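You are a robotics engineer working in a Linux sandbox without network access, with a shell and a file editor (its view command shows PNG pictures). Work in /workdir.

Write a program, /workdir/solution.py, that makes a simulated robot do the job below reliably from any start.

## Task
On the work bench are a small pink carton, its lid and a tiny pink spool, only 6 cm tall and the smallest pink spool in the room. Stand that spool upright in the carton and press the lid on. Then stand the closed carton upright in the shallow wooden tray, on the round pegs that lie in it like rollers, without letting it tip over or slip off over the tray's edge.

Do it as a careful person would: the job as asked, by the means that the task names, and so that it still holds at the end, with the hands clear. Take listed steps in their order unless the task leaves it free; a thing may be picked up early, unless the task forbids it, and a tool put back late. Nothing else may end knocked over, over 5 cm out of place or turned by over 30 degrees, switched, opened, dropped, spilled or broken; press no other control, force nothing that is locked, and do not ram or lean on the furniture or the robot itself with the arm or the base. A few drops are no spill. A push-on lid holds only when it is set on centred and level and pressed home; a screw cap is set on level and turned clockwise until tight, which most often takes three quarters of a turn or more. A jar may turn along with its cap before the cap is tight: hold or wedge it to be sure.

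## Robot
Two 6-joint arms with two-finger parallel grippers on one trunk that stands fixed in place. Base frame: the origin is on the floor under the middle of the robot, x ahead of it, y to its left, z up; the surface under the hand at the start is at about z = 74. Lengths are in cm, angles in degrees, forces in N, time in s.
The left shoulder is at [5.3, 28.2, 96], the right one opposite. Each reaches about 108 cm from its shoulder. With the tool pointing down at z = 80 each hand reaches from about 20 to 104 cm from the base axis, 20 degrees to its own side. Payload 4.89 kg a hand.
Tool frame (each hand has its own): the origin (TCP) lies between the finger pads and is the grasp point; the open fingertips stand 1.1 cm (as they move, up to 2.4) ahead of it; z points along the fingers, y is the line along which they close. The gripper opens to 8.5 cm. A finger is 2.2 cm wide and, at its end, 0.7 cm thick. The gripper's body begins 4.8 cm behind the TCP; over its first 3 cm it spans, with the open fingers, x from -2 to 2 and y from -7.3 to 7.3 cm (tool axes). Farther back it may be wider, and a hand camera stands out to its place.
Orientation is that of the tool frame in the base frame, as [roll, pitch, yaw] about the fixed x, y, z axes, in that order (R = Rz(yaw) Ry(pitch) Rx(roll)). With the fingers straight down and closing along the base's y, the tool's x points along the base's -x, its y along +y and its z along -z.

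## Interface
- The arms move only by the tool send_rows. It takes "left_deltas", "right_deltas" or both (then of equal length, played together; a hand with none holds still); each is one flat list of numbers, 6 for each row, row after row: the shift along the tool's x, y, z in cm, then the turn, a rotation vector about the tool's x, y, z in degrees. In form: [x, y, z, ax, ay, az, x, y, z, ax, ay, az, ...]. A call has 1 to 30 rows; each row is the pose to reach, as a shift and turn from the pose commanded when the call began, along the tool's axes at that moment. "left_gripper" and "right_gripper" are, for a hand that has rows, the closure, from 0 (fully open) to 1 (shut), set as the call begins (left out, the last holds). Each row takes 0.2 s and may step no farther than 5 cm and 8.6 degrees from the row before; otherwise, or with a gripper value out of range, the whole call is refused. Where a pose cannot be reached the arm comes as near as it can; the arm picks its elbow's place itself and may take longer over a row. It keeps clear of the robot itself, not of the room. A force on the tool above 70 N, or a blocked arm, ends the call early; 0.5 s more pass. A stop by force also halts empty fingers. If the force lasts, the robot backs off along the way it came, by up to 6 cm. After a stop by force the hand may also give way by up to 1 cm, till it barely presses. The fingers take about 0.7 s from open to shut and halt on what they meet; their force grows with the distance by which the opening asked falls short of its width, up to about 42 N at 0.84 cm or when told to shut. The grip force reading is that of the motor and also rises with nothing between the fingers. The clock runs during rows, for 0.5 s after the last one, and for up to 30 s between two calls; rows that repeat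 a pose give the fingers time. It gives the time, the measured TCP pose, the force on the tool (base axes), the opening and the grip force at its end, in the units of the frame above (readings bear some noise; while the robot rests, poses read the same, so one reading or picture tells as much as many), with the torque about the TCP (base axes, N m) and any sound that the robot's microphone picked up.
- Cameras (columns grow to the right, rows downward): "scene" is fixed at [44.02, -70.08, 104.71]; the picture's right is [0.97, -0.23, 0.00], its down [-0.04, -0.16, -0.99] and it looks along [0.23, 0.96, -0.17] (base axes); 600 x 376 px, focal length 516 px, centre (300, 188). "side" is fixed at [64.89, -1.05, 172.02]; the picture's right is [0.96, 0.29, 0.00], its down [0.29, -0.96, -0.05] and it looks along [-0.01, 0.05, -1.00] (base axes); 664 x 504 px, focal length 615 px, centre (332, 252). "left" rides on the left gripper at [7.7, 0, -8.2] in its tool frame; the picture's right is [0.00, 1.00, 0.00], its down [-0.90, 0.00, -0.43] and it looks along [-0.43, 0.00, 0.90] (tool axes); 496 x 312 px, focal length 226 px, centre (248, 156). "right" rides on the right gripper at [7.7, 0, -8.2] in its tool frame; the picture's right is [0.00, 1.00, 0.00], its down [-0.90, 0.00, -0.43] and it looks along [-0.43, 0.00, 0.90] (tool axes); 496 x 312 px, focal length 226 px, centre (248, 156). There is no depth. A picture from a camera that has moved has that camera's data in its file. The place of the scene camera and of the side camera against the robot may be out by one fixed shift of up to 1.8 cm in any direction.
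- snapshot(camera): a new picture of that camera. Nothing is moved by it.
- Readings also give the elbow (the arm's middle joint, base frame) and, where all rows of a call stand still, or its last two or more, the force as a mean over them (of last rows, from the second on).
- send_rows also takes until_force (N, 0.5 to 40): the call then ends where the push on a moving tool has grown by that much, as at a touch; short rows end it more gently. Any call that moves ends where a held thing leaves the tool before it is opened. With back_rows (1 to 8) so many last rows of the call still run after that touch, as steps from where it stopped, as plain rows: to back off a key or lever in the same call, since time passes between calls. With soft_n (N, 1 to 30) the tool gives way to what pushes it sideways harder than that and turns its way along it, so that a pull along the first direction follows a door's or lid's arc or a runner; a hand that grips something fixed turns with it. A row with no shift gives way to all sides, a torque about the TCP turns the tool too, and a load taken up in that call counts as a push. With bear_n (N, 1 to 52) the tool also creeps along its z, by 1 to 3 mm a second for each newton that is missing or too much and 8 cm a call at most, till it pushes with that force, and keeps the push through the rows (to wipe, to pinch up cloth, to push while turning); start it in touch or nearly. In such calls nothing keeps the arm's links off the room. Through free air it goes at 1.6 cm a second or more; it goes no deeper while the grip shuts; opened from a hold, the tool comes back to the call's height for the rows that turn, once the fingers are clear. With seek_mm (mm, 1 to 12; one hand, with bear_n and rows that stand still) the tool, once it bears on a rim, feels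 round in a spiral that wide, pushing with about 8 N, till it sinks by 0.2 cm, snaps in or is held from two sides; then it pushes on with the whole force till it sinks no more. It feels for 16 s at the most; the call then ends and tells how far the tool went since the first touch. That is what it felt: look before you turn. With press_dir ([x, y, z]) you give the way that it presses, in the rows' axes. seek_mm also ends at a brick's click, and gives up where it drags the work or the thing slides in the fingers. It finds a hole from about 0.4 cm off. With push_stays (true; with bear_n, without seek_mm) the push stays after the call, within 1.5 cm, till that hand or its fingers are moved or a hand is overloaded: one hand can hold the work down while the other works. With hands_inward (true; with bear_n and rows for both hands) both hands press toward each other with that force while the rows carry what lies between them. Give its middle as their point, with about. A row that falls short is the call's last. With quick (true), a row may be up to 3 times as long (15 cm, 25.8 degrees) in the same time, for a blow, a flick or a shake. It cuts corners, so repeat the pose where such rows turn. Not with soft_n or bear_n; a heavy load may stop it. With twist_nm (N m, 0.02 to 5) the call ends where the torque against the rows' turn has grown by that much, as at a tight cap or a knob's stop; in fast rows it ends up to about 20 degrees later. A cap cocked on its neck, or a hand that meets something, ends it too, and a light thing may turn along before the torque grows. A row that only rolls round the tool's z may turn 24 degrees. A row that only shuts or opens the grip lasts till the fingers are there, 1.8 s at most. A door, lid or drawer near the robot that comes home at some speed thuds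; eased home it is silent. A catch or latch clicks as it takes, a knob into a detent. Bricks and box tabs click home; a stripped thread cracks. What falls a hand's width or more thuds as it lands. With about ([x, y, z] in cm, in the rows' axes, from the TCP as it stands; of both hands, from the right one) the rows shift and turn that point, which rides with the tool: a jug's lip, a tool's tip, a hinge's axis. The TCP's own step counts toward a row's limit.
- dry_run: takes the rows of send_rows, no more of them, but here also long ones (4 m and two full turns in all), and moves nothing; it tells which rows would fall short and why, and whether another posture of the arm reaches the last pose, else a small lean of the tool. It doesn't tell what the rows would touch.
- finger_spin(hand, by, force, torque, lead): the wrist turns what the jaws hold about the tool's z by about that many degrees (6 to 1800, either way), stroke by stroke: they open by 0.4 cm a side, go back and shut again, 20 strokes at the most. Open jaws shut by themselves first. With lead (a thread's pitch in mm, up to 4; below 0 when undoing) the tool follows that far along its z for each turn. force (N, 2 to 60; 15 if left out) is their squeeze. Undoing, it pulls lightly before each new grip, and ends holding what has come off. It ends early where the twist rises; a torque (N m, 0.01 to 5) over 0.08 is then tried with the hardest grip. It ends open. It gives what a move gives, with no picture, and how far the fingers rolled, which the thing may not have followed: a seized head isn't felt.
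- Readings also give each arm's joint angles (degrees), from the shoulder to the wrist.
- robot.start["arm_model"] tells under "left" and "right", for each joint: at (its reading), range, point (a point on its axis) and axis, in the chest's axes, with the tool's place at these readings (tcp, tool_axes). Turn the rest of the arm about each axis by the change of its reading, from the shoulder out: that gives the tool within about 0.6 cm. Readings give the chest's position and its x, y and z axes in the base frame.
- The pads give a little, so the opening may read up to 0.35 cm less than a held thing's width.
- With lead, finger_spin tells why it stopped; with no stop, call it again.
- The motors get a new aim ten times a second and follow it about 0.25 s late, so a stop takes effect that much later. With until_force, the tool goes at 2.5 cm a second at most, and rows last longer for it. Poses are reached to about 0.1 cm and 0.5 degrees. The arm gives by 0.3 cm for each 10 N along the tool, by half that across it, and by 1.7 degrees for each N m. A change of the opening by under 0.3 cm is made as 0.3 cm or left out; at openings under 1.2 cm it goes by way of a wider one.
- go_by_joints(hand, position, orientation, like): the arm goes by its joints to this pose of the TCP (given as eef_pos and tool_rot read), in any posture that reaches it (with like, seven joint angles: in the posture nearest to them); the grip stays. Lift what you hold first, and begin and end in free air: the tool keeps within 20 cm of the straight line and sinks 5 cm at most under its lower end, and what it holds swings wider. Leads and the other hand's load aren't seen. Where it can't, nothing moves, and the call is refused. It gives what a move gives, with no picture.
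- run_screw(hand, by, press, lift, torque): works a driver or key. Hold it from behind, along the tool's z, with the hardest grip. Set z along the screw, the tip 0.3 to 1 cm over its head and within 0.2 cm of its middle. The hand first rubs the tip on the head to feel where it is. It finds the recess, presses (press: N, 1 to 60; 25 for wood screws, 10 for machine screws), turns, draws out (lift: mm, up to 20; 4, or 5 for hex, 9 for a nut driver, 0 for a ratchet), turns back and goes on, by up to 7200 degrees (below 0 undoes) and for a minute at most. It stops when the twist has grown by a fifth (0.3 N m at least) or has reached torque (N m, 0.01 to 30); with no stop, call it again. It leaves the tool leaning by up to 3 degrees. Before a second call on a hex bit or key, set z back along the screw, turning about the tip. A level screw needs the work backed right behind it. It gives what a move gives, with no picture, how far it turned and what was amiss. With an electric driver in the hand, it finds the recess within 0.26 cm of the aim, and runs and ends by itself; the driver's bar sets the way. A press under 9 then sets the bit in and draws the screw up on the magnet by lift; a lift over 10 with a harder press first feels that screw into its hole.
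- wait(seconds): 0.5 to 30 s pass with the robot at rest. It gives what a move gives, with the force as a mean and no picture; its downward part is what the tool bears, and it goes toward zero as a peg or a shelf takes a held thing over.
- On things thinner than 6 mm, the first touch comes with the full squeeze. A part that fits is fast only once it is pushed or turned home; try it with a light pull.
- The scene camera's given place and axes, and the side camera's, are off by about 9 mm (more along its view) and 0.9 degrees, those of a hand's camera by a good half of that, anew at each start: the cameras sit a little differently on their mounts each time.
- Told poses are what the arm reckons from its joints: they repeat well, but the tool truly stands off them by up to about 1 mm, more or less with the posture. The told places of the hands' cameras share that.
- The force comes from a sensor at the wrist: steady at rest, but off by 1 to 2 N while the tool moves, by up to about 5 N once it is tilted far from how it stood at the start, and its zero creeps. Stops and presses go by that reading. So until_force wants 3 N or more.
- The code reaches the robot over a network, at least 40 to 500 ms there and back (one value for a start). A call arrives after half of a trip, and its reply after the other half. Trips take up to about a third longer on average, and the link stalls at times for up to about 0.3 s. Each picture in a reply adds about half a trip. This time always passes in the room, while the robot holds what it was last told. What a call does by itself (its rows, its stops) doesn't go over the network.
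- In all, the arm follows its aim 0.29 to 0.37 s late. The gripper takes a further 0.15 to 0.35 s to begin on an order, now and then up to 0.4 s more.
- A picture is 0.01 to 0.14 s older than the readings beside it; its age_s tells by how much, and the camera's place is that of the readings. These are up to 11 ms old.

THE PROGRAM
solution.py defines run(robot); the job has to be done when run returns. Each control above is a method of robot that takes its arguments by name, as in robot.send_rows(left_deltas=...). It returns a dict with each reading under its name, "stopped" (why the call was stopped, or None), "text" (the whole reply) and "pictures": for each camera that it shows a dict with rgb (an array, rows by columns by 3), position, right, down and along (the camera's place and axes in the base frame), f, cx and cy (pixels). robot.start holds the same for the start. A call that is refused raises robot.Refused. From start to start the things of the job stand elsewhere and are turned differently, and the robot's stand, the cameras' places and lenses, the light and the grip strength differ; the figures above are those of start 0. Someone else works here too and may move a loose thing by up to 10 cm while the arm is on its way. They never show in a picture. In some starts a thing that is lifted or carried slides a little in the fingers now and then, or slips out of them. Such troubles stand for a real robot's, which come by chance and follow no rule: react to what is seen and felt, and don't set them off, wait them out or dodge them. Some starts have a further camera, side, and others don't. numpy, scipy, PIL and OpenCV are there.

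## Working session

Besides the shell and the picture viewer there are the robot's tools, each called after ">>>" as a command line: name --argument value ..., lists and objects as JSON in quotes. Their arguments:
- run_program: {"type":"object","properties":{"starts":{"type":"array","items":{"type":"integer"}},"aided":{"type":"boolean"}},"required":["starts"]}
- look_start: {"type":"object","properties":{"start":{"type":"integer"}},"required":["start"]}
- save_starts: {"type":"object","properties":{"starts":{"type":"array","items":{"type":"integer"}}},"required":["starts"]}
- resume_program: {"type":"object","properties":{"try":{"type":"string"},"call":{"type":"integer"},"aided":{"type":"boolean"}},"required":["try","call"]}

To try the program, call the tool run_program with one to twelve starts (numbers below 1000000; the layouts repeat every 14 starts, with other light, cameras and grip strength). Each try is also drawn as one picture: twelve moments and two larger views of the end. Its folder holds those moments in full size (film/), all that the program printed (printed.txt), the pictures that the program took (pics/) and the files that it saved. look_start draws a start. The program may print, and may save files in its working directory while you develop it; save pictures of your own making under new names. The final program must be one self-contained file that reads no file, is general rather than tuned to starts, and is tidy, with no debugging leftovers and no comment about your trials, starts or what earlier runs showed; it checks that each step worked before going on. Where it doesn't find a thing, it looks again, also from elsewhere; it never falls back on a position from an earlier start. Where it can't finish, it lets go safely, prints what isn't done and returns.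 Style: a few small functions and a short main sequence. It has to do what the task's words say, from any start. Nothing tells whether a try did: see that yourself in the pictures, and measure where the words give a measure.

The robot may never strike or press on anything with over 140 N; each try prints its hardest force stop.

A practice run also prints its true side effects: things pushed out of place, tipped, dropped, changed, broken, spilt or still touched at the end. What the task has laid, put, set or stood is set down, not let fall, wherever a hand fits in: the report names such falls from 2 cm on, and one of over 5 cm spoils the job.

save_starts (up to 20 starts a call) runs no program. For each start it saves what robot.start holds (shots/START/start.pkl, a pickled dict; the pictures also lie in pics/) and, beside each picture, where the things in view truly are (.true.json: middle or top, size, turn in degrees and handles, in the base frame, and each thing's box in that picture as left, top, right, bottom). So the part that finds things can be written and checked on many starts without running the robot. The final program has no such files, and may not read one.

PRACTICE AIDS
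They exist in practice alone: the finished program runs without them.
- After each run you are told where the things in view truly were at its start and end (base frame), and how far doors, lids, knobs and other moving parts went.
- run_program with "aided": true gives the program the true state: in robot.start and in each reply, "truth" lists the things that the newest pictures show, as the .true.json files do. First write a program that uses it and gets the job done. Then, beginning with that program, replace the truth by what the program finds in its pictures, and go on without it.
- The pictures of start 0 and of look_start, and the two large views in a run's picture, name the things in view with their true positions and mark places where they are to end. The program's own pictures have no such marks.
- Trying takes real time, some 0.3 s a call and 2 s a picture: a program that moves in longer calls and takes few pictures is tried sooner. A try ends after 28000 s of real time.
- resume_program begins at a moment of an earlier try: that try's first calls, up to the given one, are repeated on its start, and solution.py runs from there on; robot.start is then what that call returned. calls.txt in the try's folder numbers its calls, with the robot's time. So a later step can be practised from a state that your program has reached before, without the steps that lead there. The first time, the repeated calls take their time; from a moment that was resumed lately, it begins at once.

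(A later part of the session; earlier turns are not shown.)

View /workdir/runs/025_start103/film.png

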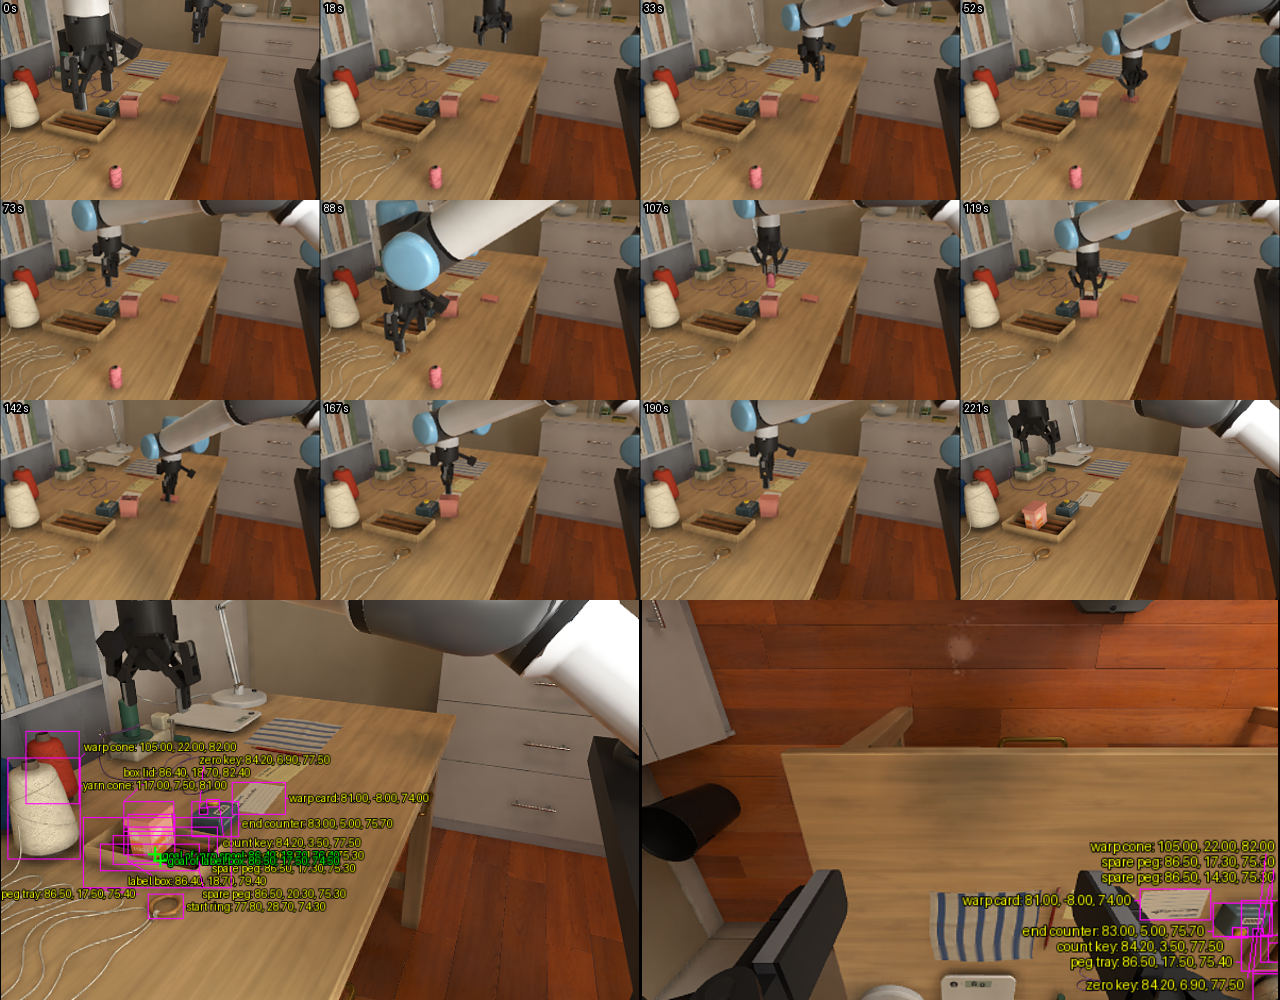

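>>> run_program --starts '[112,113,20113,31337,40404,55555,67891,77777,123456,246802,500001,987654]'

```text
start 112: the program ran to its end; ended at 201 s after 123 calls; force stops 0; side effects: none; picture: runs/026_start112/film.png
truly, at the start (base frame, cm): yarn spool middle [60.9, -5.3, 76.8], turned -58.0 degrees; label box top [69.3, 18.1, 74.4], turned 82.0 degrees; label box middle [69.3, 18.1, 77.4], turned 82.0 degrees; peg tray top [91.5, 17.5, 74.5], turned -90.0 degrees; box lid middle [70.0, -13.0, 74.6], turned -90.0 degrees; start ring middle [82.8, 28.7, 74.3], turned -90.0 degrees; old warp slip middle [86.5, -22.5, 74.0], its own corners [[83.3, -15.9, 74.0], [82.2, -28.5, 74.0], [89.7, -29.2, 74.0], [90.8, -16.5, 74.0]], 100% lying open; warp card middle [86.0, -8.0, 74.0], turned -86.0 degrees; shuttle drawer middle [73.6, 30.7, 62.6], slid to 0.0 (shut 0.0, open 30.0)
truly, at the end (base frame, cm): yarn spool middle [90.3, 18.4, 79.3], turned -57.0 degrees; label box top [90.3, 18.5, 76.4], turned 180.0 degrees; label box middle [90.3, 18.5, 79.4], turned 180.0 degrees; peg tray top [91.5, 17.5, 74.5], turned -90.0 degrees; box lid middle [90.3, 18.5, 82.4], turned 0.0 degrees; spare peg middle [91.5, 20.3, 75.3], turned -90.0 degrees; spare peg middle [91.5, 17.3, 75.3], turned -90.0 degrees; peg tray middle [91.5, 17.5, 75.4], turned -90.0 degrees; spare peg middle [91.5, 14.3, 75.3], turned -90.0 degrees; start ring middle [82.8, 28.7, 74.3], turned -90.0 degrees; warp cone middle [110.0, 22.0, 82.0], turned -90.0 degrees; zero key middle [89.2, 6.9, 77.5], slid to -0.0 (shut 0.0, open 0.4); count key middle [89.2, 3.5, 77.5], slid to -0.0 (shut 0.0, open 0.4); end counter middle [88.0, 5.0, 75.7], turned -90.0 degrees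; warp yarn middle [96.9, 46.5, 74.2]; shuttle drawer middle [73.6, 30.7, 62.6], slid to 0.0 (shut 0.0, open 30.0)
truly, parts that move: shuttle drawer slides from 0 (shut) to 300 (open) mm: 0 at the start, 0 to 0 on the way, 0 at the end; count key slides from 0 (shut) to 4 (open) mm: -0 at the start, -0 to -0 on the way, -0 at the end; zero key slides from 0 (shut) to 4 (open) mm: -0 at the start, -0 to -0 on the way, -0 at the end; tool drawer slides from 0 (shut) to 300 (open) mm: 0 at the start, 0 to 0 on the way, 0 at the end
Done.

start 113: the program ran to its end; ended at 213 s after 117 calls; force stops 0; side effects: none; picture: runs/026_start113/film.png
truly, at the start (base frame, cm): yarn spool middle [62.6, 4.2, 76.8], turned -17.0 degrees; label box top [48.8, -16.3, 74.4], turned 165.0 degrees; label box middle [48.8, -16.3, 77.4], turned 165.0 degrees; peg tray top [81.5, 17.5, 74.5], turned -90.0 degrees; pencil middle [80.0, -31.5, 74.4], turned -2.0 degrees; old warp slip middle [76.5, -22.5, 74.0], its own corners [[73.3, -15.8, 74.0], [72.2, -28.5, 74.0], [79.7, -29.2, 74.0], [80.8, -16.5, 74.0]], 100% lying open; zero key middle [79.2, 6.9, 77.5], slid to -0.0 (shut 0.0, open 0.4); box lid middle [60.0, -13.0, 74.6], turned -90.0 degrees; woven sample middle [82.7, -45.2, 74.1], its own corners [[72.1, -34.4, 74.2], [72.6, -56.1, 74.1], [92.6, -55.7, 74.1], [92.1, -34.0, 74.1]], 100% lying open; count key middle [79.2, 3.5, 77.5], slid to -0.0 (shut 0.0, open 0.4); start ring middle [72.8, 28.7, 74.3], turned -90.0 degrees; end counter middle [78.0, 5.0, 75.7], turned -90.0 degrees; spare peg middle [81.5, 14.3, 75.3], turned -90.0 degrees; spare peg middle [81.5, 17.3, 75.3], turned -90.0 degrees; spare peg middle [81.5, 20.3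, 75.3], turned -90.0 degrees; peg tray middle [81.5, 17.5, 75.4], turned -90.0 degrees
truly, at the end (base frame, cm): yarn spool middle [81.5, 18.7, 79.3], turned -18.0 degrees; label box top [81.4, 18.6, 76.4], turned 179.0 degrees; label box middle [81.4, 18.6, 79.4], turned 179.0 degrees; peg tray top [81.5, 17.5, 74.5], turned -90.0 degrees; box lid middle [81.4, 18.6, 82.4], turned 180.0 degrees; zero key middle [79.2, 6.9, 77.5], slid to -0.0 (shut 0.0, open 0.4); count key middle [79.2, 3.5, 77.5], slid to -0.0 (shut 0.0, open 0.4); spare peg middle [81.5, 14.3, 75.3], turned -90.0 degrees; spare peg middle [81.5, 17.3, 75.3], turned -90.0 degrees; peg tray middle [81.5, 17.5, 75.4], turned -90.0 degrees; spare peg middle [81.5, 20.4, 75.3], turned -90.0 degrees; end counter middle [78.0, 5.0, 75.7], turned -90.0 degrees; warp cone middle [100.0, 22.0, 82.0], turned -90.0 degrees; start ring middle [72.8, 28.7, 74.3], turned -90.0 degrees; warp card middle [76.0, -8.0, 74.0], turned -86.0 degrees; yarn cone middle [112.0, 7.5, 81.0], turned -90.0 degrees
truly, parts that move: zero key slides from 0 (shut) to 4 (open) mm: -0 at the start, -0 to -0 on the way, -0 at the end; count key slides from 0 (shut) to 4 (open) mm: -0 at the start, -0 to -0 on the way, -0 at the end; tool drawer slides from 0 (shut) to 300 (open) mm: 0 at the start, 0 to 0 on the way, 0 at the end
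Done.

start 20113: the program ran to its end; ended at 158 s after 120 calls; force stops 0; side effects: none; picture: runs/026_start20113/film.png
truly, at the start (base frame, cm): yarn spool middle [52.7, 0.3, 76.8], turned -173.0 degrees; label box top [54.6, -7.0, 74.4], turned -76.0 degrees; label box middle [54.6, -7.0, 77.4], turned -76.0 degrees; peg tray top [86.5, 17.5, 74.5], turned -90.0 degrees; box lid middle [65.0, -13.0, 74.6], turned -90.0 degrees; old warp slip middle [81.5, -22.5, 74.0], its own corners [[78.3, -15.9, 74.0], [77.2, -28.5, 74.0], [84.7, -29.2, 74.0], [85.8, -16.5, 74.0]], 100% lying open; start ring middle [77.8, 28.7, 74.3], turned -90.0 degrees; pencil middle [85.0, -31.5, 74.4], turned -2.0 degrees; warp card middle [81.0, -8.0, 74.0], turned -86.0 degrees; spare peg middle [86.5, 20.3, 75.3], turned -90.0 degrees; shuttle drawer middle [68.6, 30.7, 62.6], slid to 0.0 (shut 0.0, open 30.0); spare peg middle [86.5, 17.3, 75.3], turned -90.0 degrees; peg tray middle [86.5, 17.5, 75.4], turned -90.0 degrees; zero key middle [84.2, 6.9, 77.5], slid to -0.0 (shut 0.0, open 0.4); spare peg middle [86.5, 14.3, 75.3], turned -90.0 degrees; end counter middle [83.0, 5.0, 75.7], turned -90.0 degrees
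truly, at the end (base frame, cm): yarn spool middle [86.4, 18.6, 79.3], turned 11.0 degrees; label box top [86.3, 18.6, 76.4], turned 180.0 degrees; label box middle [86.3, 18.6, 79.4], turned 180.0 degrees; peg tray top [86.5, 17.5, 74.5], turned -90.0 degrees; box lid middle [86.3, 18.6, 82.4], turned 180.0 degrees; zero key middle [84.2, 6.9, 77.5], slid to -0.0 (shut 0.0, open 0.4); count key middle [84.2, 3.5, 77.5], slid to -0.0 (shut 0.0, open 0.4); spare peg middle [86.5, 14.3, 75.3], turned -90.0 degrees; spare peg middle [86.5, 17.3, 75.3], turned -90.0 degrees; peg tray middle [86.5, 17.5, 75.4], turned -90.0 degrees; spare peg middle [86.5, 20.3, 75.3], turned -90.0 degrees; end counter middle [83.0, 5.0, 75.7], turned -90.0 degrees; warp cone middle [105.0, 22.0, 82.0], turned -90.0 degrees; start ring middle [77.8, 28.7, 74.3], turned -90.0 degrees; warp card middle [81.0, -8.0, 74.0], turned -86.0 degrees; yarn cone middle [117.0, 7.5, 81.0], turned -90.0 degrees
truly, parts that move: shuttle drawer slides from 0 (shut) to 300 (open) mm: 0 at the start, 0 to 0 on the way, 0 at the end; zero key slides from 0 (shut) to 4 (open) mm: -0 at the start, -0 to -0 on the way, -0 at the end; count key slides from 0 (shut) to 4 (open) mm: -0 at the start, -0 to -0 on the way, -0 at the end; tool drawer slides from 0 (shut) to 300 (open) mm: 0 at the start, 0 to 0 on the way, 0 at the end
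Done.

start 31337: the program ran to its end; ended at 167 s after 117 calls; force stops 0; side effects: none; picture: runs/026_start31337/film.png
truly, at the start (base frame, cm): yarn spool middle [62.9, 36.6, 76.8], turned 18.0 degrees; label box top [74.9, 3.6, 74.4], turned -74.0 degrees; label box middle [74.9, 3.6, 77.4], turned -74.0 degrees; peg tray top [86.5, 17.5, 74.5], turned -90.0 degrees; box lid middle [65.0, -13.0, 74.6], turned -90.0 degrees; start ring middle [77.8, 28.7, 74.3], turned -90.0 degrees; warp card middle [81.0, -8.0, 74.0], turned -86.0 degrees; count key middle [84.2, 3.5, 77.5], slid to -0.0 (shut 0.0, open 0.4); old warp slip middle [81.5, -22.5, 74.0], its own corners [[78.3, -15.9, 74.0], [77.2, -28.5, 74.0], [84.7, -29.2, 74.0], [85.8, -16.5, 74.0]], 100% lying open; shuttle drawer middle [68.6, 30.7, 62.6], slid to 0.0 (shut 0.0, open 30.0); spare peg middle [86.5, 20.3, 75.3], turned -90.0 degrees; end counter middle [83.0, 5.0, 75.7], turned -90.0 degrees; zero key middle [84.2, 6.9, 77.5], slid to -0.0 (shut 0.0, open 0.4); spare peg middle [86.5, 17.3, 75.3], turned -90.0 degrees; peg tray middle [86.5, 17.5, 75.4], turned -90.0 degrees; warp yarn middle [91.9, 46.5, 74.2]
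truly, at the end (base frame, cm): yarn spool middle [86.4, 16.3, 79.3], turned -160.0 degrees; label box top [86.4, 16.2, 76.4], turned -180.0 degrees; label box middle [86.4, 16.2, 79.4], turned -180.0 degrees; peg tray top [86.5, 17.5, 74.5], turned -90.0 degrees; box lid middle [86.4, 16.3, 82.4], turned 180.0 degrees; zero key middle [84.2, 6.9, 77.5], slid to -0.0 (shut 0.0, open 0.4); count key middle [84.2, 3.5, 77.5], slid to -0.0 (shut 0.0, open 0.4); spare peg middle [86.5, 14.3, 75.3], turned -90.0 degrees; end counter middle [83.0, 5.0, 75.7], turned -90.0 degrees; spare peg middle [86.5, 17.3, 75.3], turned -90.0 degrees; peg tray middle [86.5, 17.5, 75.4], turned -90.0 degrees; spare peg middle [86.5, 20.3, 75.3], turned -90.0 degrees; warp cone middle [105.0, 22.0, 82.0], turned -90.0 degrees; start ring middle [77.8, 28.7, 74.3], turned -90.0 degrees; warp card middle [81.0, -8.0, 74.0], turned -86.0 degrees; yarn cone middle [117.0, 7.5, 81.0], turned -90.0 degrees
truly, parts that move: count key slides from 0 (shut) to 4 (open) mm: -0 at the start, -0 to -0 on the way, -0 at the end; shuttle drawer slides from 0 (shut) to 300 (open) mm: 0 at the start, 0 to 0 on the way, 0 at the end; zero key slides from 0 (shut) to 4 (open) mm: -0 at the start, -0 to -0 on the way, -0 at the end; tool drawer slides from 0 (shut) to 300 (open) mm: 0 at the start, 0 to 0 on the way, 0 at the end
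Done.

start 40404: the program ran to its end; ended at 162 s after 117 calls; force stops 0; side effects: none; picture: runs/026_start40404/film.png
truly, at the start (base frame, cm): yarn spool middle [60.9, -5.3, 76.8], turned -58.0 degrees; label box top [69.3, 18.1, 74.4], turned 82.0 degrees; label box middle [69.3, 18.1, 77.4], turned 82.0 degrees; peg tray top [91.5, 17.5, 74.5], turned -90.0 degrees; box lid middle [70.0, -13.0, 74.6], turned -90.0 degrees; start ring middle [82.8, 28.7, 74.3], turned -90.0 degrees; warp card middle [86.0, -8.0, 74.0], turned -86.0 degrees; old warp slip middle [86.5, -22.5, 74.0], its own corners [[83.3, -15.9, 74.0], [82.2, -28.5, 74.0], [89.7, -29.2, 74.0], [90.8, -16.5, 74.0]], 100% lying open; shuttle drawer middle [73.6, 30.7, 62.6], slid to 0.0 (shut 0.0, open 30.0)
truly, at the end (base frame, cm): yarn spool middle [90.3, 18.5, 79.3], turned -57.0 degrees; label box top [90.4, 18.5, 76.4], turned -180.0 degrees; label box middle [90.4, 18.5, 79.4], turned -180.0 degrees; peg tray top [91.5, 17.5, 74.5], turned -90.0 degrees; box lid middle [90.4, 18.5, 82.4], turned 1.0 degrees; spare peg middle [91.5, 20.3, 75.3], turned -90.0 degrees; spare peg middle [91.5, 17.3, 75.3], turned -90.0 degrees; peg tray middle [91.5, 17.5, 75.4], turned -90.0 degrees; spare peg middle [91.5, 14.3, 75.3], turned -90.0 degrees; start ring middle [82.8, 28.7, 74.3], turned -90.0 degrees; warp cone middle [110.0, 22.0, 82.0], turned -90.0 degrees; zero key middle [89.2, 6.9, 77.5], slid to -0.0 (shut 0.0, open 0.4); count key middle [89.2, 3.5, 77.5], slid to -0.0 (shut 0.0, open 0.4); end counter middle [88.0, 5.0, 75.7], turned -90.0 degrees; warp yarn middle [96.9, 46.5, 74.2]; shuttle drawer middle [73.6, 30.7, 62.6], slid to 0.0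 (shut 0.0, open 30.0)
truly, parts that move: shuttle drawer slides from 0 (shut) to 300 (open) mm: 0 at the start, 0 to 0 on the way, 0 at the end; count key slides from 0 (shut) to 4 (open) mm: -0 at the start, -0 to -0 on the way, -0 at the end; zero key slides from 0 (shut) to 4 (open) mm: -0 at the start, -0 to -0 on the way, -0 at the end; tool drawer slides from 0 (shut) to 300 (open) mm: 0 at the start, 0 to 0 on the way, 0 at the end
Done.

start 55555: the program ran to its end; ended at 208 s after 119 calls; force stops 0; side effects: none; picture: runs/026_start55555/film.png
truly, at the start (base frame, cm): yarn spool middle [59.5, 18.3, 76.8], turned -9.0 degrees; label box top [65.4, -2.3, 74.4], turned 44.0 degrees; label box middle [65.4, -2.3, 77.4], turned 44.0 degrees; peg tray top [86.5, 17.5, 74.5], turned -90.0 degrees; box lid middle [65.0, -13.0, 74.6], turned -90.0 degrees; start ring middle [77.8, 28.7, 74.3], turned -90.0 degrees; old warp slip middle [81.5, -22.5, 74.0], its own corners [[78.3, -15.9, 74.0], [77.2, -28.5, 74.0], [84.7, -29.2, 74.0], [85.8, -16.5, 74.0]], 100% lying open; warp card middle [81.0, -8.0, 74.0], turned -86.0 degrees; pencil middle [85.0, -31.5, 74.4], turned -2.0 degrees; spare peg middle [86.5, 20.3, 75.3], turned -90.0 degrees; spare peg middle [86.5, 17.3, 75.3], turned -90.0 degrees; peg tray middle [86.5, 17.5, 75.4], turned -90.0 degrees; zero key middle [84.2, 6.9, 77.5], slid to -0.0 (shut 0.0, open 0.4); count key middle [84.2, 3.5, 77.5], slid to -0.0 (shut 0.0, open 0.4); spare peg middle [86.5, 14.3, 75.3], turned -90.0 degrees; shuttle drawer middle [68.6, 30.7, 62.6], slid to 0.0 (shut 0.0, open 30.0)
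truly, at the end (base frame, cm): yarn spool middle [86.5, 18.3, 79.3], turned -12.0 degrees; label box top [86.5, 18.4, 76.4], turned 0.0 degrees; label box middle [86.5, 18.4, 79.4], turned 0.0 degrees; peg tray top [86.5, 17.5, 74.5], turned -90.0 degrees; box lid middle [86.5, 18.4, 82.4], turned 0.0 degrees; zero key middle [84.2, 6.9, 77.5], slid to -0.0 (shut 0.0, open 0.4); count key middle [84.2, 3.5, 77.5], slid to -0.0 (shut 0.0, open 0.4); spare peg middle [86.5, 14.3, 75.3], turned -90.0 degrees; spare peg middle [86.5, 17.3, 75.3], turned -90.0 degrees; peg tray middle [86.5, 17.5, 75.4], turned -90.0 degrees; spare peg middle [86.5, 20.3, 75.3], turned -90.0 degrees; end counter middle [83.0, 5.0, 75.7], turned -90.0 degrees; warp cone middle [105.0, 22.0, 82.0], turned -90.0 degrees; start ring middle [77.8, 28.7, 74.3], turned -90.0 degrees; warp card middle [81.0, -8.0, 74.0], turned -86.0 degrees; yarn cone middle [117.0, 7.5, 81.0], turned -90.0 degrees
truly, parts that move: zero key slides from 0 (shut) to 4 (open) mm: -0 at the start, -0 to -0 on the way, -0 at the end; count key slides from 0 (shut) to 4 (open) mm: -0 at the start, -0 to -0 on the way, -0 at the end; shuttle drawer slides from 0 (shut) to 300 (open) mm: 0 at the start, 0 to 0 on the way, 0 at the end
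Done.

start 67891: the program ran to its end; ended at 182 s after 118 calls; force stops 0; side effects: none; picture: runs/026_start67891/film.png
truly, at the start (base frame, cm): yarn spool middle [62.9, 36.6, 76.8], turned 18.0 degrees; label box top [74.9, 3.6, 74.4], turned -74.0 degrees; label box middle [74.9, 3.6, 77.4], turned -74.0 degrees; peg tray top [86.5, 17.5, 74.5], turned -90.0 degrees; box lid middle [65.0, -13.0, 74.6], turned -90.0 degrees; start ring middle [77.8, 28.7, 74.3], turned -90.0 degrees; old warp slip middle [81.5, -22.5, 74.0], its own corners [[78.3, -15.9, 74.0], [77.2, -28.5, 74.0], [84.7, -29.2, 74.0], [85.8, -16.5, 74.0]], 100% lying open; warp card middle [81.0, -8.0, 74.0], turned -86.0 degrees; shuttle drawer middle [68.6, 30.7, 62.6], slid to 0.0 (shut 0.0, open 30.0); pencil middle [85.0, -31.5, 74.4], turned -2.0 degrees
truly, at the end (base frame, cm): yarn spool middle [86.3, 18.7, 79.3], turned -168.0 degrees; label box top [86.3, 18.7, 76.4], turned -179.0 degrees; label box middle [86.3, 18.7, 79.4], turned -179.0 degrees; peg tray top [86.5, 17.5, 74.5], turned -90.0 degrees; box lid middle [86.3, 18.7, 82.4], turned -179.0 degrees; zero key middle [84.2, 6.9, 77.5], slid to -0.0 (shut 0.0, open 0.4); count key middle [84.2, 3.5, 77.5], slid to -0.0 (shut 0.0, open 0.4); spare peg middle [86.5, 14.3, 75.3], turned -90.0 degrees; spare peg middle [86.5, 17.3, 75.3], turned -90.0 degrees; peg tray middle [86.5, 17.5, 75.4], turned -90.0 degrees; spare peg middle [86.5, 20.3, 75.3], turned -90.0 degrees; end counter middle [83.0, 5.0, 75.7], turned -90.0 degrees; warp cone middle [105.0, 22.0, 82.0], turned -90.0 degrees; start ring middle [77.8, 28.7, 74.3], turned -90.0 degrees; warp card middle [81.0, -8.0,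 74.0], turned -86.0 degrees; yarn cone middle [117.0, 7.5, 81.0], turned -90.0 degrees
truly, parts that move: shuttle drawer slides from 0 (shut) to 300 (open) mm: 0 at the start, 0 to 0 on the way, 0 at the end; zero key slides from 0 (shut) to 4 (open) mm: -0 at the start, -0 to -0 on the way, -0 at the end; count key slides from 0 (shut) to 4 (open) mm: -0 at the start, -0 to -0 on the way, -0 at the end; tool drawer slides from 0 (shut) to 300 (open) mm: 0 at the start, 0 to 0 on the way, 0 at the end
Done.

start 77777: the program ran to its end; ended at 182 s after 126 calls; force stops 0; side effects: none; picture: runs/026_start77777/film.png
truly, at the start (base frame, cm): yarn spool middle [57.1, 5.5, 76.8], turned 172.0 degrees; label box top [48.9, -9.8, 74.4], turned -26.0 degrees; label box middle [48.9, -9.8, 77.4], turned -26.0 degrees; peg tray top [81.5, 17.5, 74.5], turned -90.0 degrees; start ring middle [72.8, 28.7, 74.3], turned -90.0 degrees; spare peg middle [81.5, 20.3, 75.3], turned -90.0 degrees; spare peg middle [81.5, 17.3, 75.3], turned -90.0 degrees; peg tray middle [81.5, 17.5, 75.4], turned -90.0 degrees; spare peg middle [81.5, 14.3, 75.3], turned -90.0 degrees; old warp slip middle [76.5, -22.5, 74.0], its own corners [[73.3, -15.9, 74.0], [72.2, -28.5, 74.0], [79.7, -29.2, 74.0], [80.8, -16.5, 74.0]], 100% lying open; pencil middle [80.0, -31.5, 74.4], turned -2.0 degrees; box lid middle [60.0, -13.0, 74.6], turned -90.0 degrees; warp yarn middle [86.9, 46.5, 74.2]; zero key middle [79.2, 6.9, 77.5], slid to -0.0 (shut 0.0, open 0.4); shuttle drawer middle [63.6, 30.7, 62.6], slid to 0.0 (shut 0.0, open 30.0); end counter middle [78.0, 5.0, 75.7], turned -90.0 degrees
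truly, at the end (base frame, cm): yarn spool middle [81.2, 18.6, 79.3], turned -10.0 degrees; label box top [81.3, 18.5, 76.4], turned 180.0 degrees; label box middle [81.3, 18.5, 79.4], turned 180.0 degrees; peg tray top [81.5, 17.5, 74.5], turned -90.0 degrees; box lid middle [81.3, 18.5, 82.4], turned -180.0 degrees; zero key middle [79.2, 6.9, 77.5], slid to -0.0 (shut 0.0, open 0.4); count key middle [79.2, 3.5, 77.5], slid to -0.0 (shut 0.0, open 0.4); spare peg middle [81.5, 14.3, 75.3], turned -90.0 degrees; spare peg middle [81.5, 17.3, 75.3], turned -90.0 degrees; peg tray middle [81.5, 17.5, 75.4], turned -90.0 degrees; spare peg middle [81.5, 20.3, 75.3], turned -90.0 degrees; end counter middle [78.0, 5.0, 75.7], turned -90.0 degrees; warp cone middle [100.0, 22.0, 82.0], turned -90.0 degrees; start ring middle [72.8, 28.7, 74.3], turned -90.0 degrees; warp card middle [76.0, -8.0, 74.0], turned -86.0 degrees; yarn cone middle [112.0, 7.5, 81.0], turned -90.0 degrees
truly, parts that move: zero key slides from 0 (shut) to 4 (open) mm: -0 at the start, -0 to -0 on the way, -0 at the end; shuttle drawer slides from 0 (shut) to 300 (open) mm: 0 at the start, 0 to 0 on the way, 0 at the end; count key slides from 0 (shut) to 4 (open) mm: -0 at the start, -0 to -0 on the way, -0 at the end; tool drawer slides from 0 (shut) to 300 (open) mm: 0 at the start, 0 to 0 on the way, 0 at the end
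Done.

start 123456: the program ran to its end; ended at 164 s after 117 calls; force stops 0; side effects: none; picture: runs/026_start123456/film.png
truly, at the start (base frame, cm): yarn spool middle [68.8, 4.8, 76.8], turned -19.0 degrees; label box top [57.3, -25.1, 74.4], turned 88.0 degrees; label box middle [57.3, -25.1, 77.4], turned 88.0 degrees; peg tray top [91.5, 12.5, 74.5], turned -90.0 degrees; box lid middle [70.0, -18.0, 74.6], turned -90.0 degrees; pencil middle [90.0, -36.5, 74.4], turned -2.0 degrees; old warp slip middle [86.5, -27.5, 74.0], its own corners [[83.3, -20.9, 74.0], [82.2, -33.5, 74.0], [89.7, -34.2, 74.0], [90.8, -21.5, 74.0]], 100% lying open; start ring middle [82.8, 23.7, 74.3], turned -90.0 degrees
truly, at the end (base frame, cm): yarn spool middle [89.2, 13.5, 79.3], turned -20.0 degrees; label box top [89.3, 13.6, 76.4], turned 179.0 degrees; label box middle [89.3, 13.6, 79.4], turned 179.0 degrees; peg tray top [91.5, 12.5, 74.5], turned -90.0 degrees; box lid middle [89.3, 13.6, 82.4], turned 0.0 degrees; spare peg middle [91.5, 15.3, 75.3], turned -90.0 degrees; spare peg middle [91.5, 12.3, 75.3], turned -90.0 degrees; peg tray middle [91.5, 12.5, 75.4], turned -90.0 degrees; spare peg middle [91.5, 9.3, 75.3], turned -90.0 degrees; start ring middle [82.8, 23.7, 74.3], turned -90.0 degrees; zero key middle [89.2, 1.9, 77.5], slid to -0.0 (shut 0.0, open 0.4); warp cone middle [110.0, 17.0, 82.0], turned -90.0 degrees; count key middle [89.2, -1.5, 77.5], slid to -0.0 (shut 0.0, open 0.4); end counter middle [88.0, 0.0, 75.7], turned -90.0 degrees; warp yarn middle [96.9, 41.5, 74.2]; yarn cone middle [122.5, 14.0, 81.0], turned -90.0 degrees
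truly, parts that move: zero key slides from 0 (shut) to 4 (open) mm: -0 at the start, -0 to -0 on the way, -0 at the end; count key slides from 0 (shut) to 4 (open) mm: -0 at the start, -0 to -0 on the way, -0 at the end; tool drawer slides from 0 (shut) to 300 (open) mm: 0 at the start, 0 to 0 on the way, 0 at the end; shuttle drawer slides from 0 (shut) to 300 (open) mm: 0 at the start, 0 to 0 on the way, 0 at the end
Done.

start 246802: the program ran to its end; ended at 191 s after 120 calls; force stops 0; side effects: none; picture: runs/026_start246802/film.png
truly, at the start (base frame, cm): yarn spool middle [65.3, 10.3, 76.8], turned 2.0 degrees; label box top [74.9, 6.0, 74.4], turned 38.0 degrees; label box middle [74.9, 6.0, 77.4], turned 38.0 degrees; peg tray top [86.5, 17.5, 74.5], turned -90.0 degrees; start ring middle [77.8, 28.7, 74.3], turned -90.0 degrees; box lid middle [65.0, -13.0, 74.6], turned -90.0 degrees; spare peg middle [86.5, 20.3, 75.3], turned -90.0 degrees; spare peg middle [86.5, 17.3, 75.3], turned -90.0 degrees; peg tray middle [86.5, 17.5, 75.4], turned -90.0 degrees; spare peg middle [86.5, 14.3, 75.3], turned -90.0 degrees; warp yarn middle [91.9, 46.5, 74.2]; zero key middle [84.2, 6.9, 77.5], slid to -0.0 (shut 0.0, open 0.4); shuttle drawer middle [68.6, 30.7, 62.6], slid to 0.0 (shut 0.0, open 30.0); old warp slip middle [81.5, -22.5, 74.0], its own corners [[78.3, -15.9, 74.0], [77.2, -28.5, 74.0], [84.7, -29.2, 74.0], [85.8, -16.5, 74.0]], 100% lying open; end counter middle [83.0, 5.0, 75.7], turned -90.0 degrees; count key middle [84.2, 3.5, 77.5], slid to -0.0 (shut 0.0, open 0.4)
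truly, at the end (base frame, cm): yarn spool middle [86.3, 18.6, 79.3], turned 2.0 degrees; label box top [86.4, 18.6, 76.4], turned -1.0 degrees; label box middle [86.4, 18.6, 79.4], turned -1.0 degrees; peg tray top [86.5, 17.5, 74.5], turned -90.0 degrees; box lid middle [86.4, 18.6, 82.4], turned 179.0 degrees; zero key middle [84.2, 6.9, 77.5], slid to -0.0 (shut 0.0, open 0.4); count key middle [84.2, 3.5, 77.5], slid to -0.0 (shut 0.0, open 0.4); spare peg middle [86.5, 14.3, 75.3], turned -90.0 degrees; spare peg middle [86.5, 17.3, 75.3], turned -90.0 degrees; peg tray middle [86.5, 17.5, 75.4], turned -90.0 degrees; spare peg middle [86.5, 20.3, 75.3], turned -90.0 degrees; end counter middle [83.0, 5.0, 75.7], turned -90.0 degrees; warp cone middle [105.0, 22.0, 82.0], turned -90.0 degrees; start ring middle [77.8, 28.7, 74.3], turned -90.0 degrees; warp card middle [81.0, -8.0, 74.0], turned -86.0 degrees; yarn cone middle [117.0, 7.5, 81.0], turned -90.0 degrees
truly, parts that move: zero key slides from 0 (shut) to 4 (open) mm: -0 at the start, -0 to -0 on the way, -0 at the end; shuttle drawer slides from 0 (shut) to 300 (open) mm: 0 at the start, 0 to 0 on the way, 0 at the end; count key slides from 0 (shut) to 4 (open) mm: -0 at the start, -0 to -0 on the way, -0 at the end
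Done.

start 500001: the program ran to its end; ended at 163 s after 117 calls; force stops 0; side effects: none; picture: runs/026_start500001/film.png
truly, at the start (base frame, cm): yarn spool middle [62.9, 36.6, 76.8], turned 18.0 degrees; label box top [74.9, 3.6, 74.4], turned -74.0 degrees; label box middle [74.9, 3.6, 77.4], turned -74.0 degrees; peg tray top [86.5, 17.5, 74.5], turned -90.0 degrees; box lid middle [65.0, -13.0, 74.6], turned -90.0 degrees; old warp slip middle [81.5, -22.5, 74.0], its own corners [[78.3, -15.9, 74.0], [77.2, -28.5, 74.0], [84.7, -29.2, 74.0], [85.8, -16.5, 74.0]], 100% lying open; warp card middle [81.0, -8.0, 74.0], turned -86.0 degrees; start ring middle [77.8, 28.7, 74.3], turned -90.0 degrees; count key middle [84.2, 3.5, 77.5], slid to -0.0 (shut 0.0, open 0.4); pencil middle [85.0, -31.5, 74.4], turned -2.0 degrees; end counter middle [83.0, 5.0, 75.7], turned -90.0 degrees; zero key middle [84.2, 6.9, 77.5], slid to -0.0 (shut 0.0, open 0.4)
truly, at the end (base frame, cm): yarn spool middle [86.4, 16.3, 79.3], turned -165.0 degrees; label box top [86.4, 16.2, 76.4], turned 179.0 degrees; label box middle [86.4, 16.2, 79.4], turned 179.0 degrees; peg tray top [86.5, 17.5, 74.5], turned -90.0 degrees; box lid middle [86.4, 16.2, 82.4], turned 179.0 degrees; zero key middle [84.2, 6.9, 77.5], slid to -0.0 (shut 0.0, open 0.4); count key middle [84.2, 3.5, 77.5], slid to -0.0 (shut 0.0, open 0.4); spare peg middle [86.5, 14.3, 75.3], turned -90.0 degrees; end counter middle [83.0, 5.0, 75.7], turned -90.0 degrees; spare peg middle [86.5, 17.3, 75.3], turned -90.0 degrees; peg tray middle [86.5, 17.5, 75.4], turned -90.0 degrees; spare peg middle [86.5, 20.3, 75.3], turned -90.0 degrees; warp cone middle [105.0, 22.0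, 82.0], turned -90.0 degrees; warp card middle [81.0, -8.0, 74.0], turned -86.0 degrees; start ring middle [77.8, 28.7, 74.3], turned -90.0 degrees; yarn cone middle [117.0, 7.5, 81.0], turned -90.0 degrees
truly, parts that move: count key slides from 0 (shut) to 4 (open) mm: -0 at the start, -0 to -0 on the way, -0 at the end; zero key slides from 0 (shut) to 4 (open) mm: -0 at the start, -0 to -0 on the way, -0 at the end
Done.

start 987654: the program ran to its end; ended at 205 s after 120 calls; force stops 0; side effects: none; picture: runs/026_start987654/film.png
truly, at the start (base frame, cm): yarn spool middle [65.3, 10.3, 76.8], turned 2.0 degrees; label box top [74.9, 6.0, 74.4], turned 38.0 degrees; label box middle [74.9, 6.0, 77.4], turned 38.0 degrees; peg tray top [86.5, 17.5, 74.5], turned -90.0 degrees; box lid middle [65.0, -13.0, 74.6], turned -90.0 degrees; start ring middle [77.8, 28.7, 74.3], turned -90.0 degrees; old warp slip middle [81.5, -22.5, 74.0], its own corners [[78.3, -15.9, 74.0], [77.2, -28.5, 74.0], [84.7, -29.2, 74.0], [85.8, -16.5, 74.0]], 100% lying open; warp card middle [81.0, -8.0, 74.0], turned -86.0 degrees; pencil middle [85.0, -31.5, 74.4], turned -2.0 degrees; spare peg middle [86.5, 20.3, 75.3], turned -90.0 degrees; spare peg middle [86.5, 17.3, 75.3], turned -90.0 degrees; peg tray middle [86.5, 17.5, 75.4], turned -90.0 degrees; count key middle [84.2, 3.5, 77.5], slid to -0.0 (shut 0.0, open 0.4); spare peg middle [86.5, 14.3, 75.3], turned -90.0 degrees; end counter middle [83.0, 5.0, 75.7], turned -90.0 degrees; zero key middle [84.2, 6.9, 77.5], slid to -0.0 (shut 0.0, open 0.4)
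truly, at the end (base frame, cm): yarn spool middle [86.4, 18.7, 79.3], turned 1.0 degrees; label box top [86.4, 18.7, 76.4], turned 0.0 degrees; label box middle [86.4, 18.7, 79.4], turned 0.0 degrees; peg tray top [86.5, 17.5, 74.5], turned -90.0 degrees; box lid middle [86.4, 18.7, 82.4], turned 180.0 degrees; zero key middle [84.2, 6.9, 77.5], slid to -0.0 (shut 0.0, open 0.4); count key middle [84.2, 3.5, 77.5], slid to -0.0 (shut 0.0, open 0.4); spare peg middle [86.5, 14.3, 75.3], turned -90.0 degrees; spare peg middle [86.5, 17.3, 75.3], turned -90.0 degrees; peg tray middle [86.5, 17.5, 75.4], turned -90.0 degrees; spare peg middle [86.5, 20.3, 75.3], turned -90.0 degrees; end counter middle [83.0, 5.0, 75.7], turned -90.0 degrees; warp cone middle [105.0, 22.0, 82.0], turned -90.0 degrees; start ring middle [77.8, 28.7, 74.3], turned -90.0 degrees; warp card middle [81.0, -8.0, 74.0], turned -86.0 degrees; yarn cone middle [117.0, 7.5, 81.0], turned -90.0 degrees
truly, parts that move: count key slides from 0 (shut) to 4 (open) mm: -0 at the start, -0 to -0 on the way, -0 at the end; zero key slides from 0 (shut) to 4 (open) mm: -0 at the start, -0 to -0 on the way, -0 at the end; shuttle drawer slides from 0 (shut) to 300 (open) mm: 0 at the start, 0 to 0 on the way, 0 at the end
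Done.
```

```bash
cd /workdir && cmp solution.py dev/main.py && echo same && grep -nE "open\(|pickle|truth|imwrite|np\.(save|load)|import os" solution.py; cat runs/025_*/printed.txt runs/026_*/printed.txt | sort | uniq -c
```

```text
same
     24 Done.
```

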